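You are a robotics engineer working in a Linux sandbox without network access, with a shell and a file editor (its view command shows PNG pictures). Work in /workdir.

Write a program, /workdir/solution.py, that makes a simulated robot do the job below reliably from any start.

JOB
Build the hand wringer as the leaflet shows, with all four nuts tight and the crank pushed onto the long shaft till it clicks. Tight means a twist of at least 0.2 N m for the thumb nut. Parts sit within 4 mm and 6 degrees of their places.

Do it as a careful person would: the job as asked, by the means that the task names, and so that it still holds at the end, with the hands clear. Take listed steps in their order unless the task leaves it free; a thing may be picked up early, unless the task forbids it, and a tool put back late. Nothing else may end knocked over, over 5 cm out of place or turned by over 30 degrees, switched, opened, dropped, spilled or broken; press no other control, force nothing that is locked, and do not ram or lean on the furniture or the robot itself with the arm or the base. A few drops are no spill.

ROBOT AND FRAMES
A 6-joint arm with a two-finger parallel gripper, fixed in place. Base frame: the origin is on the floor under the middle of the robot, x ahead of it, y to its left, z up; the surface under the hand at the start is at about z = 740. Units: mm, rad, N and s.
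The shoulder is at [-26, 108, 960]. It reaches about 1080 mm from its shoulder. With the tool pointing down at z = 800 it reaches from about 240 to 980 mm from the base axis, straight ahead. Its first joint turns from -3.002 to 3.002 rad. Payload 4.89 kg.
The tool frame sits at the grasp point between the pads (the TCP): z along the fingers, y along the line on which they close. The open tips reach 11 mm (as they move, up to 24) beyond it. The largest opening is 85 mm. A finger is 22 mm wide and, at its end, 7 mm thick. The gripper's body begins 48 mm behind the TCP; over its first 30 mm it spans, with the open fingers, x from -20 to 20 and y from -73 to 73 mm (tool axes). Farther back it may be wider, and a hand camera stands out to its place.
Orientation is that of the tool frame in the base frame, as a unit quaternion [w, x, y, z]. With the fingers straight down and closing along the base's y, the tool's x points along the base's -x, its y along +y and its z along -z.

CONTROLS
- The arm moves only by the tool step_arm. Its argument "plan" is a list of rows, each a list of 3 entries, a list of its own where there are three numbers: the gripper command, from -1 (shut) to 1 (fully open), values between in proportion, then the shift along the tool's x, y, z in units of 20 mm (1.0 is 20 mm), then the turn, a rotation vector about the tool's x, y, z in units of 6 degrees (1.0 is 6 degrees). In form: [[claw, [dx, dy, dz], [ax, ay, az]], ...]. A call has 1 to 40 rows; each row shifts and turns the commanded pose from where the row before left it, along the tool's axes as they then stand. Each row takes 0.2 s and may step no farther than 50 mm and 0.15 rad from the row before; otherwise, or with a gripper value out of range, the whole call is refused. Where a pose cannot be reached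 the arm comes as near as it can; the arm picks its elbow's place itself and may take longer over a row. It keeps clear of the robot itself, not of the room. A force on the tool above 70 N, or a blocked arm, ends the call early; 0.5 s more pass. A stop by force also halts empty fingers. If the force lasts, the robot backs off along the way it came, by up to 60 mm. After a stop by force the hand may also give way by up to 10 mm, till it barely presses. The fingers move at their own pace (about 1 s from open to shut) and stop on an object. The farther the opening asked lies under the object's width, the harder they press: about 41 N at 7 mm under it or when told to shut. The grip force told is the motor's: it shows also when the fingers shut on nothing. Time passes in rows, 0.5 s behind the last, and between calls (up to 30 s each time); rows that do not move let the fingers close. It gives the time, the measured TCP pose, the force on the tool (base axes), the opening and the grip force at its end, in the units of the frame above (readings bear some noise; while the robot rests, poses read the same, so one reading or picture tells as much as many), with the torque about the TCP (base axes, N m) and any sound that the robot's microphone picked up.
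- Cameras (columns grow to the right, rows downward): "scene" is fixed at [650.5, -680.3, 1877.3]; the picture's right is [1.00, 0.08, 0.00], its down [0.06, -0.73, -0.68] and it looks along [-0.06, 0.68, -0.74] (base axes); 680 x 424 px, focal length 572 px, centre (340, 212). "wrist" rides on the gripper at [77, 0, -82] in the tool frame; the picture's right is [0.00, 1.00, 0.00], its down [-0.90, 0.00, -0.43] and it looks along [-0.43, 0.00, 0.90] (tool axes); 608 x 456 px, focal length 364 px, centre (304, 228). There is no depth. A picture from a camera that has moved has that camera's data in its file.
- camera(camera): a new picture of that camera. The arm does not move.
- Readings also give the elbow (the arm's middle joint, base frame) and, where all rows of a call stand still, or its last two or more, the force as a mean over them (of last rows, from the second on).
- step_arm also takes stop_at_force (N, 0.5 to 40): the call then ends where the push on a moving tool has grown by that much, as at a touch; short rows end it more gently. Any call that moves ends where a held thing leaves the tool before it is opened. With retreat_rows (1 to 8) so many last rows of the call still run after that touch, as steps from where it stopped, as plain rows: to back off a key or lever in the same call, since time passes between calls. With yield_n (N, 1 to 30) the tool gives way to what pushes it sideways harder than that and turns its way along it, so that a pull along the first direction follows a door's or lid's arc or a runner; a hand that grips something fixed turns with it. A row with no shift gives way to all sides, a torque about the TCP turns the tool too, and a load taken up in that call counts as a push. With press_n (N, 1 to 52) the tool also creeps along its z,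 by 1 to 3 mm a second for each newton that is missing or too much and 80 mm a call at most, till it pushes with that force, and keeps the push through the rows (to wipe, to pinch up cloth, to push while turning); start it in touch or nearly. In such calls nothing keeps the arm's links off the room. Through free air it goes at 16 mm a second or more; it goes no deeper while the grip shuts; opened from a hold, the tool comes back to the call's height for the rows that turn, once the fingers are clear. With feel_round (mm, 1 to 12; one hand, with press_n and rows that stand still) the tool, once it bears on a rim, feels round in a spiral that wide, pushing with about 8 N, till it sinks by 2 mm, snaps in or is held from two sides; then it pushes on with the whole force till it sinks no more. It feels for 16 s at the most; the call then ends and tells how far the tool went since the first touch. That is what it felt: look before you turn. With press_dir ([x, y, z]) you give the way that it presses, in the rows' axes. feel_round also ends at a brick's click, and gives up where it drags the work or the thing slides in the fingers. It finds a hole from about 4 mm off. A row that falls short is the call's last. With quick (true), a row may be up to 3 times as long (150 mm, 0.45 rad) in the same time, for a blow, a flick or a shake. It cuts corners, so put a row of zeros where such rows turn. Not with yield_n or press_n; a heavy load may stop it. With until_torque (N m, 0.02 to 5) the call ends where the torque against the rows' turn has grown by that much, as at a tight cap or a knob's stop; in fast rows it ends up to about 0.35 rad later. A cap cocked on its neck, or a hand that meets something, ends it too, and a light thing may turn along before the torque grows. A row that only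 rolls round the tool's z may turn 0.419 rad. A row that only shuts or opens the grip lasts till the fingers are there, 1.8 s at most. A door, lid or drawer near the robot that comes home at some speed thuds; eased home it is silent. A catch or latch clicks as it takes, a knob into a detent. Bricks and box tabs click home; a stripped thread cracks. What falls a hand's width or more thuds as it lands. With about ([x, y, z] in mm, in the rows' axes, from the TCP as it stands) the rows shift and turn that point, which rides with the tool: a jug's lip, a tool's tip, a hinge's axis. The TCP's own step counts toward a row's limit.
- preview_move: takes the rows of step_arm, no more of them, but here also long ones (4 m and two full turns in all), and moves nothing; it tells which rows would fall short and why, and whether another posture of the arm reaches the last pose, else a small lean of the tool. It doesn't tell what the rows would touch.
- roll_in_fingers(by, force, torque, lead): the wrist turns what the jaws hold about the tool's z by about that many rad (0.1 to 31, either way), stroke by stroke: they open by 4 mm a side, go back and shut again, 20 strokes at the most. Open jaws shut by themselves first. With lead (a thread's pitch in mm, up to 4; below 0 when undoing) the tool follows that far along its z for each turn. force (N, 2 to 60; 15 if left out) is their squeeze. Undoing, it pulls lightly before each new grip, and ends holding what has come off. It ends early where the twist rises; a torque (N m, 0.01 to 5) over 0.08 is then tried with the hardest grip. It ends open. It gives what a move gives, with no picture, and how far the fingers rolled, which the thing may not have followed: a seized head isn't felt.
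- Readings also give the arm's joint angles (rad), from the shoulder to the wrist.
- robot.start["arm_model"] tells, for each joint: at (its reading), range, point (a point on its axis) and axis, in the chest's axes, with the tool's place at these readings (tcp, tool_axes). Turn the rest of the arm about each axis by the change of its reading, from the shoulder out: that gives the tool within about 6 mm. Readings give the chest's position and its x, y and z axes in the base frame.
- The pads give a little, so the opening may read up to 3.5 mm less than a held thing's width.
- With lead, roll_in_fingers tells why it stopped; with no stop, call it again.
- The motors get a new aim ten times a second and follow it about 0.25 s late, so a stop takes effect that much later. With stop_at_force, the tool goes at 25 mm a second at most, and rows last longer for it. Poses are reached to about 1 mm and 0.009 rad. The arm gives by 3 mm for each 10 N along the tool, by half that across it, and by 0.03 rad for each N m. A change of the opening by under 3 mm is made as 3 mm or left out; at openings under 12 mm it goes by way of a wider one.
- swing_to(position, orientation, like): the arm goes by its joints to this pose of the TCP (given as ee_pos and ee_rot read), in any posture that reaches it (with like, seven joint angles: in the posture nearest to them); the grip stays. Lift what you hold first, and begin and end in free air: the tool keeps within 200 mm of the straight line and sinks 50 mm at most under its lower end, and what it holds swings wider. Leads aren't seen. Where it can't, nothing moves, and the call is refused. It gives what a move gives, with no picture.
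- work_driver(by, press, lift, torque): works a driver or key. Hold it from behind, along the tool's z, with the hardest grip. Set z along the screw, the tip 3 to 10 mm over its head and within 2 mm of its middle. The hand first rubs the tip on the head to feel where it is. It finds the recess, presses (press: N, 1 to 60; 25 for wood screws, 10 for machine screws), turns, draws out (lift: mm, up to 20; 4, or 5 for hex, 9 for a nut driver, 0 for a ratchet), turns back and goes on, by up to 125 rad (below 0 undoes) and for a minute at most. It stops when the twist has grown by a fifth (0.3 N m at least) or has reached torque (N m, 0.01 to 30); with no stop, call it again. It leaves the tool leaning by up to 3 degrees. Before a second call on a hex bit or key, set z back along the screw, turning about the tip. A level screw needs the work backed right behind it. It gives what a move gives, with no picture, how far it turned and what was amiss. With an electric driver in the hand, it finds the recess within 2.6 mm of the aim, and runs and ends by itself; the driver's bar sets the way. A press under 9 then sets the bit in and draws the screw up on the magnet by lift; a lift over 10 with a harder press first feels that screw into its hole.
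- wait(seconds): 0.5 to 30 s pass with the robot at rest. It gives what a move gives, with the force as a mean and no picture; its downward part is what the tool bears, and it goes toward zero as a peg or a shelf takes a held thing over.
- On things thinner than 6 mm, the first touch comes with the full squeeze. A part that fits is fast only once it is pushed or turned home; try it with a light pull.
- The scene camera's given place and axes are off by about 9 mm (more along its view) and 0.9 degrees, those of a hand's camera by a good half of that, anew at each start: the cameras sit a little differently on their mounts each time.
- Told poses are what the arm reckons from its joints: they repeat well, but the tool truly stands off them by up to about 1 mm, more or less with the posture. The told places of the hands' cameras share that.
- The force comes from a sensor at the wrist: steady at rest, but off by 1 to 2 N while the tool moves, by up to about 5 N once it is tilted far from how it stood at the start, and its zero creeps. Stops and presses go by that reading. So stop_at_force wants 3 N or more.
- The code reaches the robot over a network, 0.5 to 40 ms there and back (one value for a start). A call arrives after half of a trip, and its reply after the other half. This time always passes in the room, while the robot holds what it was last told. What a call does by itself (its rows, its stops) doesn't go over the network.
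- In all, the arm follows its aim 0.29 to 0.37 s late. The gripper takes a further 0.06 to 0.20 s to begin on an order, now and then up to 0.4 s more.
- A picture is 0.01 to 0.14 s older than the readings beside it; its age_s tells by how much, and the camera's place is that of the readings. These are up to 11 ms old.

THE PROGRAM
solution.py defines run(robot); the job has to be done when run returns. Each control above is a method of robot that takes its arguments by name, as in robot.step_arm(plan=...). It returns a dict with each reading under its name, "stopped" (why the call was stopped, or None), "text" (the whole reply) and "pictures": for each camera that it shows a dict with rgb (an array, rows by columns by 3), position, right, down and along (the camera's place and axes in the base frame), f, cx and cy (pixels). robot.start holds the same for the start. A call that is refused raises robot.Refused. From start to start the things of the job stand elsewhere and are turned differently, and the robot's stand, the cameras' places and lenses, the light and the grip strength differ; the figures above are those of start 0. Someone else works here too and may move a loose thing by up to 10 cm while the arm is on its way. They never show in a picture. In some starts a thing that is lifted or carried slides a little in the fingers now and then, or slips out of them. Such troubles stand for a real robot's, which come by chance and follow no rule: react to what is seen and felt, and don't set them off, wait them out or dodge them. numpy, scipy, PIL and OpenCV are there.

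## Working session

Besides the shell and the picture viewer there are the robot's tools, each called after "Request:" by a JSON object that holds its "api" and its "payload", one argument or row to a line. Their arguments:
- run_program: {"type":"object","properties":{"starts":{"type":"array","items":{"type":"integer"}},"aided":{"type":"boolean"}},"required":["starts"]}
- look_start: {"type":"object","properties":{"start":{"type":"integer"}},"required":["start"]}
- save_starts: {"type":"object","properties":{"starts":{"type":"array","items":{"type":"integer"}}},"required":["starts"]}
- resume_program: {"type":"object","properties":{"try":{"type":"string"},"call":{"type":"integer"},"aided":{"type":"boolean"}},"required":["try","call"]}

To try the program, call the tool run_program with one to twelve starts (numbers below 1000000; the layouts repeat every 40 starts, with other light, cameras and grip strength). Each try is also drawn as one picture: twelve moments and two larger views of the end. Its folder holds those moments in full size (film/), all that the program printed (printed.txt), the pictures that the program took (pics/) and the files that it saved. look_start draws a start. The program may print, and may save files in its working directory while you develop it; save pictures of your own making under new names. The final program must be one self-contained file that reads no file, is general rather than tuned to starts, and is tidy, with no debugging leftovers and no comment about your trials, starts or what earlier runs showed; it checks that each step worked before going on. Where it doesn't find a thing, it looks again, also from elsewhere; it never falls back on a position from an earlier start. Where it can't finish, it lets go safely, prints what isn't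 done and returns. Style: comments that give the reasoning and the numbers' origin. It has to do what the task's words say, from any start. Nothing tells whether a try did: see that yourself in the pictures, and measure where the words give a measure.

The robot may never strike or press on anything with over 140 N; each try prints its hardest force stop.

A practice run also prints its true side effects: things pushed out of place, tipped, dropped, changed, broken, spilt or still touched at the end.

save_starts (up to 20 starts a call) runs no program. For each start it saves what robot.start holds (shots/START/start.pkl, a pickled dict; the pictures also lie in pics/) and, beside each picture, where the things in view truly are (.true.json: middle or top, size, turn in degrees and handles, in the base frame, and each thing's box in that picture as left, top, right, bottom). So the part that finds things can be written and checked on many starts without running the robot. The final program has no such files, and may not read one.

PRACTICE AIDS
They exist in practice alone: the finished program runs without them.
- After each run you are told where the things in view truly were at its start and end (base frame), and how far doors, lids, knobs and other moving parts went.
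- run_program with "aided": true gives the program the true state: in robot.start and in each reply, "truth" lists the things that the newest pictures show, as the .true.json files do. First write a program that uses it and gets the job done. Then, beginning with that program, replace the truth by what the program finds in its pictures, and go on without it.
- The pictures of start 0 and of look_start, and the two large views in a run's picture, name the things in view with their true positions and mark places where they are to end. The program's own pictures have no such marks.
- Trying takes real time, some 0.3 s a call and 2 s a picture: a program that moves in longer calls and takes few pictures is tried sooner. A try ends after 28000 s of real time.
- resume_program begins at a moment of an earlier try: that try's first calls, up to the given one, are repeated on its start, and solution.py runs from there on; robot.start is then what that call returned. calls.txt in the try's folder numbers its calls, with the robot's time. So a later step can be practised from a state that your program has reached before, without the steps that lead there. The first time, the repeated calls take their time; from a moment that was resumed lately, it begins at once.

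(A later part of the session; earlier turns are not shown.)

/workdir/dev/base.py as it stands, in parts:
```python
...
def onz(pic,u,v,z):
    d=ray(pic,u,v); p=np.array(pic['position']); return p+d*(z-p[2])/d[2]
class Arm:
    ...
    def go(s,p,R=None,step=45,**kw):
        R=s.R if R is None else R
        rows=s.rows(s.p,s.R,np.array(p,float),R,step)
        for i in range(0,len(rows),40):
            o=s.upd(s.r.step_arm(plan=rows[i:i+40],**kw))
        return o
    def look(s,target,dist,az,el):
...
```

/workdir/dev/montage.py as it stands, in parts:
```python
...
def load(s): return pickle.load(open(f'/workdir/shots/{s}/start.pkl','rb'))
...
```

Request:
{"api": "run_program", "payload": {
  "starts": [5],
  "aided": true
}}

```text
start 5: the program ran to its end; ended at 16 s after 16 calls; force stops 0; side effects: none; picture: runs/004_start5/film.png
truly, at the start (base frame, mm): lower bearing block middle [342.0, -325.0, 749.0], turned -97.0 degrees; middle bearing block middle [495.0, -237.0, 762.0], turned -85.0 degrees; upper bearing block middle [329.0, -563.0, 754.0], turned -118.0 degrees; rubber buffer middle [657.0, -522.0, 750.0], turned 156.0 degrees; lower bearing block middle [308.0, -254.0, 749.0], turned 179.0 degrees; middle bearing block middle [343.0, -421.0, 762.0], turned 92.0 degrees; upper bearing block middle [448.0, -513.0, 754.0], turned -4.0 degrees; rubber buffer middle [422.0, -402.0, 750.0], turned -1.0 degrees; drive roller middle [477.0, -78.0, 768.0], turned -88.0 degrees; pressure roller middle [488.0, 3.0, 768.0], turned -88.0 degrees; top bar middle [453.0, -165.0, 746.0], turned -1.0 degrees; drip pan middle [724.0, -697.0, 753.0], turned -24.0 degrees; thumb nut middle [396.0, -494.0, 748.0], turned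 146.0 degrees; thumb nut middle [307.0, -623.0, 748.0], turned 103.0 degrees; thumb nut middle [371.0, -688.0, 748.0], turned 94.0 degrees; thumb nut middle [429.0, -904.0, 748.0], turned -126.0 degrees
truly, at the end (base frame, mm): lower bearing block middle [342.0, -325.0, 749.0], turned -97.0 degrees; middle bearing block middle [495.0, -237.0, 762.0], turned -85.0 degrees; upper bearing block middle [329.0, -563.0, 754.0], turned -118.0 degrees; rubber buffer middle [657.0, -522.0, 750.0], turned 156.0 degrees; lower bearing block middle [308.0, -254.0, 749.0], turned 179.0 degrees; middle bearing block middle [343.0, -421.0, 762.0], turned 92.0 degrees; upper bearing block middle [448.0, -513.0, 754.0], turned -4.0 degrees; rubber buffer middle [422.0, -402.0, 750.0], turned -1.0 degrees; drive roller middle [477.0, -78.0, 768.0], turned -88.0 degrees; pressure roller middle [488.0, 3.0, 768.0], turned -88.0 degrees; top bar middle [453.0, -165.0, 746.0], turned -1.0 degrees; drip pan middle [724.0, -697.0, 753.0], turned -24.0 degrees; thumb nut middle [396.0, -494.0, 748.0], turned 146.0 degrees; thumb nut middle [307.0, -623.0, 748.0], turned 103.0 degrees; thumb nut middle [371.0, -688.0, 748.0], turned 94.0 degrees; thumb nut middle [429.0, -904.0, 748.0], turned -126.0 degrees
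, 0.379, 0.0, 1.52, 2.232, 1.466, -0.291]
elbow: [212.0, -40.9, 1355.0]
joints allow a turn about the tool's z of: [3.316, -2.618]
chest position: [-0.1, 0.1, 960.0]
chest axes: [[1.0, 0.0, 0.0], [0.0, 1.0, 0.0], [0.0, 0.0, 1.0]] []
[ 776. -180. 1033.] clock: 6.6
ee_pos: [775.8, -178.4, 1032.9]
ee_rot: [0.167, -0.001, 0.986, -0.001]
contact_force: [-0.1, 0.3, 0.8]
torque: [-0.09, 0.01, -0.06]
grip_width: 85.2
finger_force: 0.1
joint angles: [-0.476, 0.428, 0.0, 1.44, 2.169, 1.421, -0.454]
elbow: [220.1, -75.1, 1347.0]
joints allow a turn about the tool's z of: [3.491, -2.618]
chest position: [-0.1, 0.1, 960.0]
chest axes: [[1.0, 0.0, 0.0], [0.0, 1.0, 0.0], [0.0, 0.0, 1.0]] []
[ 776. -300. 1033.] clock: 7.8
ee_pos: [775.1, -300.5, 1032.1]
ee_rot: [0.17, 0.0, 0.985, 0.003]
contact_force: [-0.7, 0.2, 0.7]
torque: [-0.07, -0.11, -0.08]
grip_width: 85.2
finger_force: 0.1
joint angles: [-0.635, 0.524, 0.0, 1.292, 2.091, 1.367, -0.607]
elbow: [234.8, -120.9, 1327.9]
joints allow a turn about the tool's z of: [3.665, -2.443]
chest position: [-0.1, 0.1, 960.0]
chest axes: [[1.0, -0.0001, 0.0], [0.0001, 1.0, 0.0], [0.0, 0.0, 1.0]] []
[735. -60. 946.] clock: 10.5
ee_pos: [735.7, -60.7, 944.4]
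ee_rot: [0.082, 0.001, 0.997, -0.002]
contact_force: [-0.9, -0.6, 0.8]
torque: [0.08, -0.13, -0.03]
grip_width: 85.2
finger_force: 0.1
joint angles: [-0.304, 0.429, 0.0, 1.614, 2.203, 1.525, -0.298]
elbow: [231.0, -46.0, 1346.0]
joints allow a turn about the tool's z of: [3.316, -2.618]
chest position: [-0.1, 0.1, 960.0]
chest axes: [[1.0, 0.0, 0.0], [0.0, 1.0, 0.0], [0.0, 0.0, 1.0]] []
[ 735. -180.  946.] clock: 11.9
ee_pos: [734.1, -180.5, 946.3]
ee_rot: [0.082, 0.001, 0.997, 0.0]
contact_force: [0.4, 0.2, 0.5]
torque: [-0.06, 0.04, -0.05]
grip_width: 85.2
finger_force: 0.1
joint angles: [-0.482, 0.471, 0.0, 1.543, 2.161, 1.496, -0.475]
elbow: [234.1, -82.8, 1339.1]
joints allow a turn about the tool's z of: [3.491, -2.443]
chest position: [-0.1, 0.1, 960.0]
chest axes: [[1.0, -0.0001, 0.0], [0.0001, 1.0, 0.0], [0.0, 0.0, 1.0]] []
[ 735. -300.  946.] clock: 14.0
ee_pos: [734.3, -298.3, 945.3]
ee_rot: [0.082, 0.001, 0.997, -0.001]
contact_force: [-0.4, -0.4, 0.5]
torque: [0.04, -0.05, -0.01]
grip_width: 85.2
finger_force: 0.0
joint angles: [-0.632, 0.562, 0.0, 1.398, 2.094, 1.475, -0.623]
elbow: [247.0, -127.9, 1320.0]
joints allow a turn about the tool's z of: [3.665, -2.443]
chest position: [-0.1, 0.1, 960.0]
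chest axes: [[1.0, 0.0, 0.0], [0.0, 1.0, 0.0], [0.0, 0.0, 1.0]] []
```

```bash
cd /workdir; ls runs/004_start5 runs/004_start5/pics runs/004_start5/film; cat runs/004_start5/calls.txt | cut -c1-200; python3 - <<'E'
import cv2,glob,numpy as np
fs=sorted(glob.glob('/workdir/runs/004_start5/pics/*wrist.png'))
print(fs)
ims=[cv2.resize(cv2.imread(f)[::-1,::-1],None,fx=1.6,fy=1.6,interpolation=cv2.INTER_CUBIC) for f in fs]
cv2.imwrite('/workdir/view/a.png',np.vstack([np.hstack(ims[-7:-5]),np.hstack(ims[-5:-3])]))
cv2.imwrite('/workdir/view/b.png',np.vstack([np.hstack(ims[-3:-1]),np.hstack([ims[-1],ims[0]])]))
E
```

```text
runs/004_start5:
calls.txt
film
film.png
pics
printed.txt
solution.py

runs/004_start5/film:
00_0s.png
01_0s.png
02_7s.png
03_7s.png
04_7s.png
05_7s.png
06_12s.png
07_12s.png
08_12s.png
09_12s.png
10_16s.png
11_16s.png

runs/004_start5/pics:
000_scene.json
000_scene.png
000_wrist.json
000_wrist.png
003_wrist.json
003_wrist.png
005_wrist.json
005_wrist.png
008_wrist.json
008_wrist.png
010_wrist.json
010_wrist.png
012_wrist.json
012_wrist.png
015_wrist.json
015_wrist.png
017_wrist.json
017_wrist.png
1 0.8 s step_arm
2 2.2 s step_arm
3 2.3 s camera
4 4.5 s step_arm
5 4.5 s camera
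6 6.6 s step_arm
7 6.6 s camera
8 7.8 s step_arm
9 7.9 s camera
10 10.5 s step_arm
11 10.6 s camera
12 11.9 s step_arm
13 11.9 s camera
14 14.0 s step_arm
15 14.0 s camera
16 16.1 s step_arm
['/workdir/runs/004_start5/pics/000_wrist.png', '/workdir/runs/004_start5/pics/003_wrist.png', '/workdir/runs/004_start5/pics/005_wrist.png', '/workdir/runs/004_start5/pics/008_wrist.png', '/workdir/runs/004_start5/pics/010_wrist.png', '/workdir/runs/004_start5/pics/012_wrist.png', '/workdir/runs/004_start5/pics/015_wrist.png', '/workdir/runs/004_start5/pics/017_wrist.png']
```

View /workdir/view/a.png

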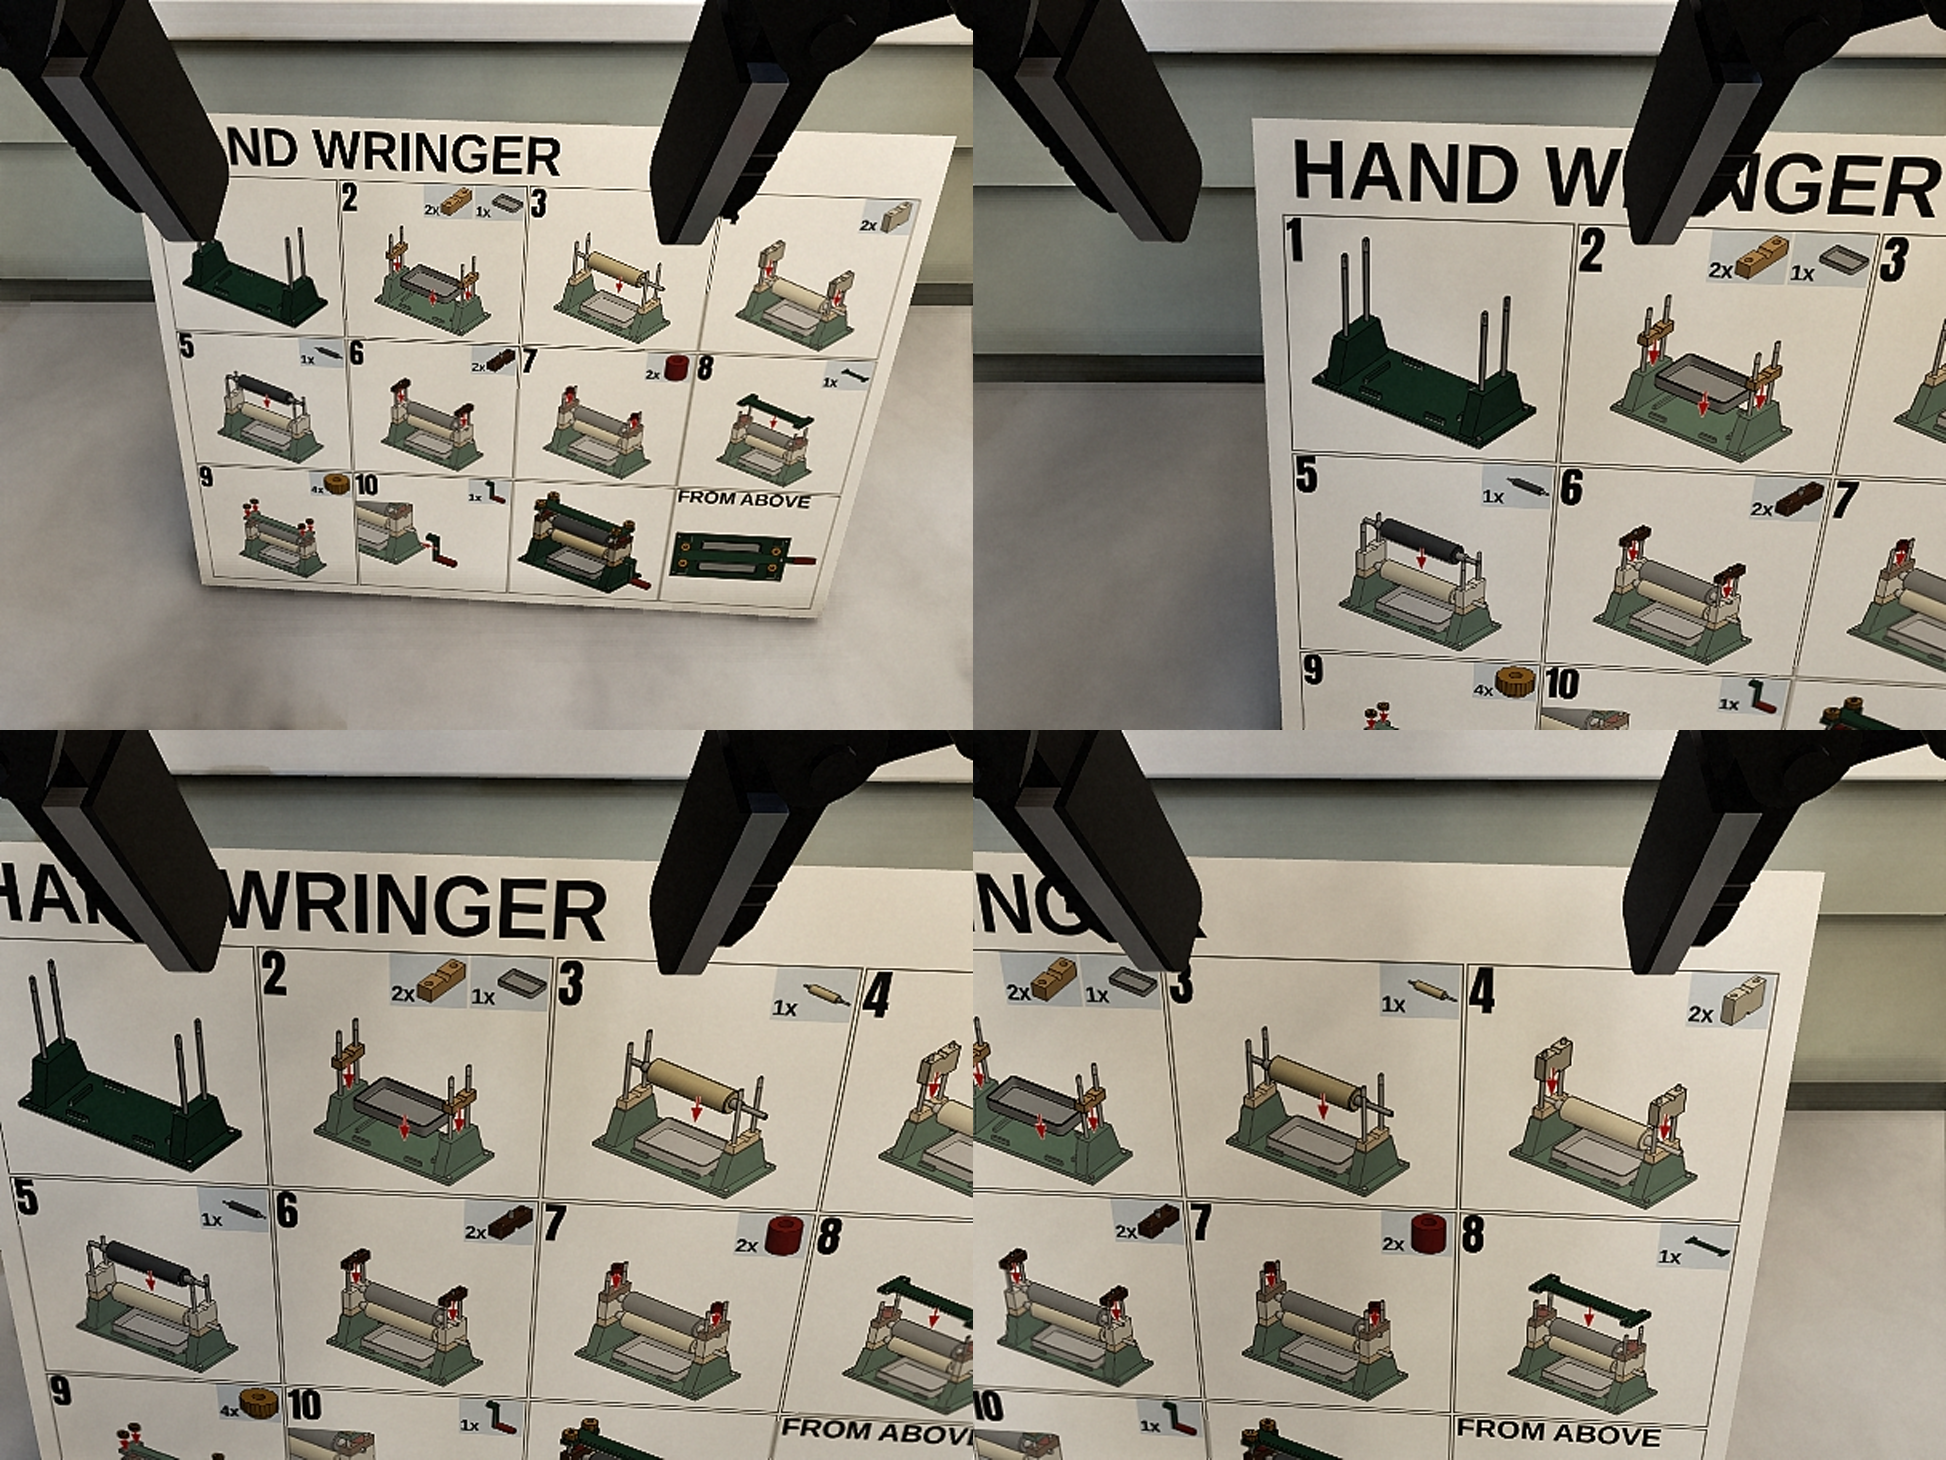

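View /workdir/view/b.png

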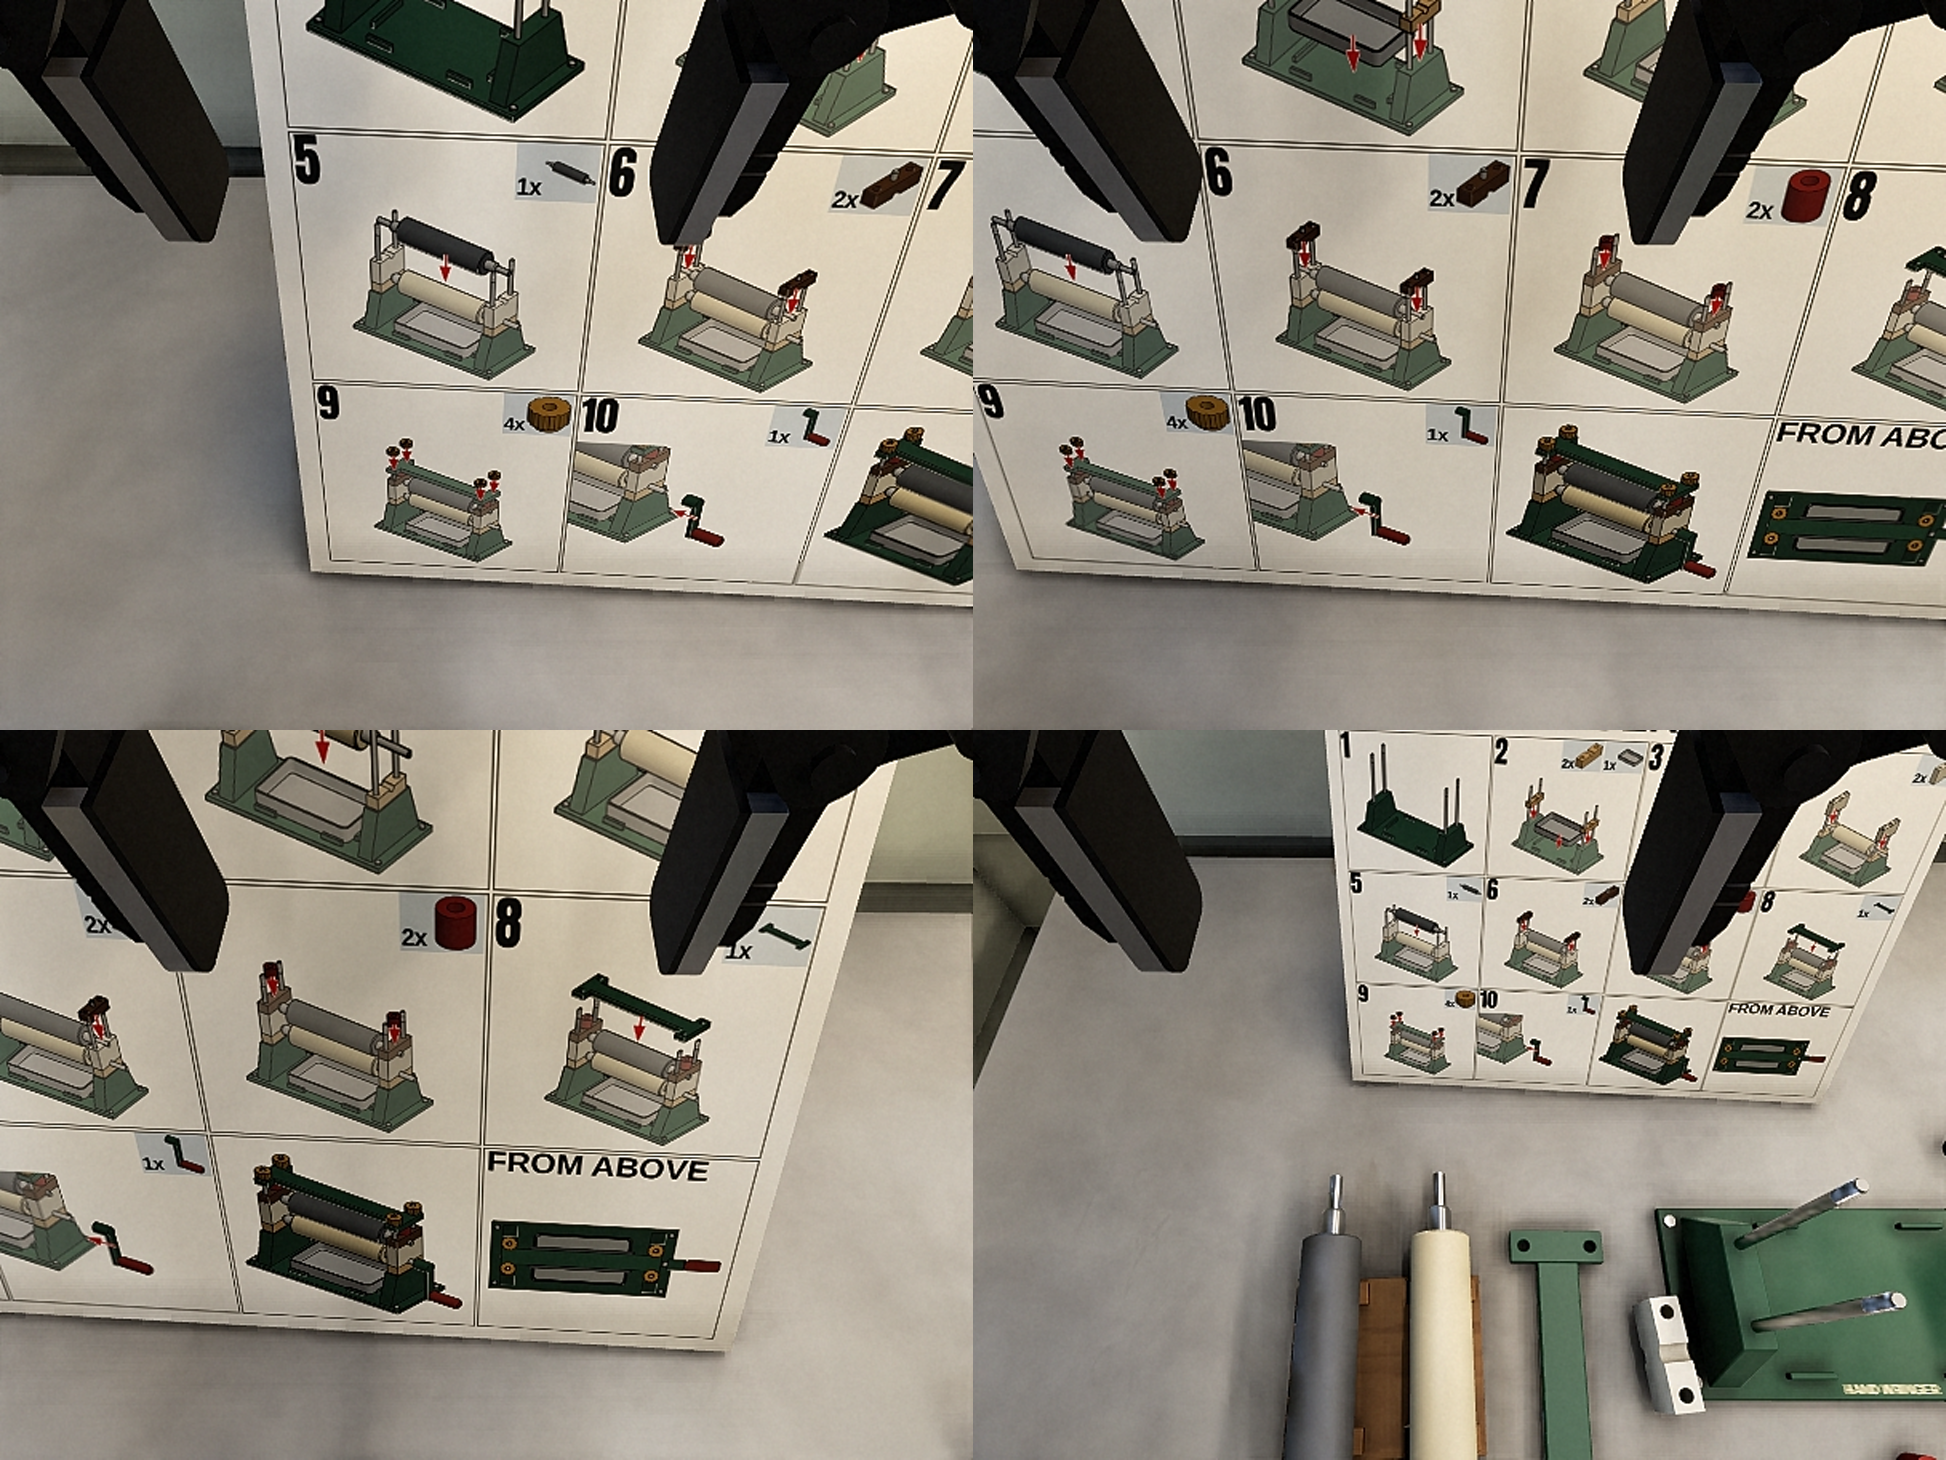

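```bash
cd /workdir; cat dev/base.py > solution.py; cat >> solution.py <<'E'
def run(robot):
    a=Arm(robot)
    a.go([555,-78,1150])
    S=[]
    def shot(t,d,az,el):
        p,R=a.look(t,d,np.radians(az),np.radians(el))
        top=max(a.p[2],p[2],1030)
        if a.p[2]<1000: a.go([a.p[0],a.p[1],1030])
        a.go([p[0],p[1],max(p[2],1030)],R)
        o=a.go(p,R)
        a.go(p,R)
        c=robot.camera(camera='wrist')
        print(len(S),t,np.round(p),o['stopped'])
        S.append(c['pictures']['wrist'])
    shot([530,-390,740],480,0,80)   #0 frame
    shot([530,-390,850],330,0,50)
    shot([530,-390,850],330,-90,50)
    shot([530,-390,850],330,90,50)
    shot([530,-500,940],170,0,70)
    shot([530,-270,940],170,0,70)
    shot([480,-40,768],300,0,88)   #6 rollers
    shot([370,-40,768],170,0,70)
    shot([370,-60,768],170,-90,50)
    shot([600,-40,768],170,-90,60)
    shot([453,-165,746],300,0,88)  #10 top bar
    shot([330,-290,749],170,0,75)  # lower blocks
    shot([343,-421,762],170,0,50)  # middle
    shot([329,-563,754],150,0,50)  # upper
    shot([307,-623,754],150,0,80)  # nut
    shot([724,-697,754],230,-40,80)  # pan
    shot([724,-697,754],230,-40,50)  # pan
    shot([520,-720,754],200,-50,88)  # crank
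    shot([520,-720,754],200,-50,50)  # crank
    shot([520,-720,754],200,-120,50)  # crank
    shot([657,-522,754],170,90,70)  # buffer
    a.go(a.p+[0,0,100])
    pickle.dump(S,open('S.pkl','wb'))
E
python3 - <<'E'
import sys; sys.path.insert(0,'/workdir/dev')
from base import *
d=pickle.load(open('/workdir/shots/5/start.pkl','rb'))
s=d['pictures']['scene']
for uv in [(470,298),(350,238),(325,165)]:
    print(uv,onz(s,*uv,750))
w=d['pictures']['wrist']
print(onz(w,172,148,746))
E
```

```text
(470, 298) [ 518.8888431  -741.54595413  750.        ]
(350, 238) [ 472.82108201 -427.26609105  750.        ]
(325, 165) [ 664.21090895 -115.71277237  750.        ]
[ 587.36687816 -249.71007522  746.        ]
```

Request:
{"api": "run_program", "payload": {
  "starts": [5],
  "aided": true
}}

```text
start 5: the program ran to its end; ended at 104 s after 96 calls; force stops 0; side effects: none; picture: runs/005_start5/film.png
truly, at the start (base frame, mm): lower bearing block middle [342.0, -325.0, 749.0], turned -97.0 degrees; middle bearing block middle [495.0, -237.0, 762.0], turned -85.0 degrees; upper bearing block middle [329.0, -563.0, 754.0], turned -118.0 degrees; rubber buffer middle [657.0, -522.0, 750.0], turned 156.0 degrees; lower bearing block middle [308.0, -254.0, 749.0], turned 179.0 degrees; middle bearing block middle [343.0, -421.0, 762.0], turned 92.0 degrees; upper bearing block middle [448.0, -513.0, 754.0], turned -4.0 degrees; rubber buffer middle [422.0, -402.0, 750.0], turned -1.0 degrees; drive roller middle [477.0, -78.0, 768.0], turned -88.0 degrees; pressure roller middle [488.0, 3.0, 768.0], turned -88.0 degrees; top bar middle [453.0, -165.0, 746.0], turned -1.0 degrees; drip pan middle [724.0, -697.0, 753.0], turned -24.0 degrees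; thumb nut middle [396.0, -494.0, 748.0], turned 146.0 degrees; thumb nut middle [307.0, -623.0, 748.0], turned 103.0 degrees; thumb nut middle [371.0, -688.0, 748.0], turned 94.0 degrees; thumb nut middle [429.0, -904.0, 748.0], turned -126.0 degrees
truly, at the end (base frame, mm): lower bearing block middle [342.0, -325.0, 749.0], turned -97.0 degrees; middle bearing block middle [495.0, -237.0, 762.0], turned -85.0 degrees; upper bearing block middle [329.0, -563.0, 754.0], turned -118.0 degrees; rubber buffer middle [657.0, -522.0, 750.0], turned 156.0 degrees; lower bearing block middle [308.0, -254.0, 749.0], turned 179.0 degrees; middle bearing block middle [343.0, -421.0, 762.0], turned 92.0 degrees; upper bearing block middle [448.0, -513.0, 754.0], turned -4.0 degrees; rubber buffer middle [422.0, -402.0, 750.0], turned -1.0 degrees; drive roller middle [477.0, -78.0, 768.0], turned -88.0 degrees; pressure roller middle [488.0, 3.0, 768.0], turned -88.0 degrees; top bar middle [453.0, -165.0, 746.0], turned -1.0 degrees; drip pan middle [724.0, -697.0, 753.0], turned -24.0 degrees; thumb nut middle [396.0, -494.0, 748.0], turned 146.0 degrees; thumb nut middle [307.0, -623.0, 748.0], turned 103.0 degrees; thumb nut middle [371.0, -688.0, 748.0], turned 94.0 degrees; thumb nut middle [429.0, -904.0, 748.0], turned -126.0 degrees
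0 [530, -390, 740] [ 499. -390. 1113.] None
1 [530, -390, 850] [ 413. -390. 1043.] None
2 [530, -390, 850] [ 530. -273. 1043.] None
3 [530, -390, 850] [ 530. -507. 1043.] None
4 [530, -500, 940] [ 541. -500. 1011.] None
5 [530, -270, 940] [ 541. -270. 1011.] None
6 [480, -40, 768] [507. -40. 962.] None
7 [370, -40, 768] [381. -40. 839.] None
8 [370, -60, 768] [370. -46. 838.] None
9 [600, -40, 768] [600. -38. 839.] None
10 [453, -165, 746] [ 480. -165.  940.] None
11 [330, -290, 749] [ 347. -290.  819.] None
12 [343, -421, 762] [ 329. -421.  832.] None
13 [329, -563, 754] [ 328. -563.  809.] None
14 [307, -623, 754] [ 333. -623.  802.] None
15 [724, -697, 754] [ 733. -705.  881.] None
16 [724, -697, 754] [ 684. -663.  870.] None
17 [520, -720, 754] [ 540. -744.  848.] None
18 [520, -720, 754] [ 498. -694.  847.] None
19 [520, -720, 754] [ 537. -691.  847.] None
20 [657, -522, 754] [ 657. -511.  825.] None
```

```bash
cd /workdir; ls runs/005_start5; cat > dev/mont.py <<'E'
import cv2,numpy as np,pickle,sys
def mont(ims,out,cols=3,sc=1.0,labels=None):
    o=[]
    for i,im in enumerate(ims):
        im=cv2.resize(np.ascontiguousarray(im),None,fx=sc,fy=sc,interpolation=cv2.INTER_CUBIC if sc>1 else cv2.INTER_AREA)
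        cv2.putText(im,str(labels[i] if labels is not None else i),(4,18),0,0.6,(255,0,255),2); o.append(im)
    h=max(i.shape[0] for i in o); w=max(i.shape[1] for i in o)
    o=[np.pad(i,((0,h-i.shape[0]),(0,w-i.shape[1]),(0,0))) for i in o]
    while len(o)%cols: o.append(np.zeros_like(o[0]))
    cv2.imwrite(out,np.vstack([np.hstack(o[i:i+cols]) for i in range(0,len(o),cols)])[...,::-1])
E
python3 - <<'E'
import sys; sys.path.insert(0,'/workdir/dev')
from mont import *
S=pickle.load(open('/workdir/runs/005_start5/S.pkl','rb'))
for n,idx in [('a',range(0,6)),('b',range(6,12)),('c',range(12,21))]:
    mont([S[i]['rgb'] for i in idx],f'/workdir/view/{n}.png',3,1.0,list(idx))
E
```

```text
S.pkl
calls.txt
film
film.png
pics
printed.txt
solution.py
```

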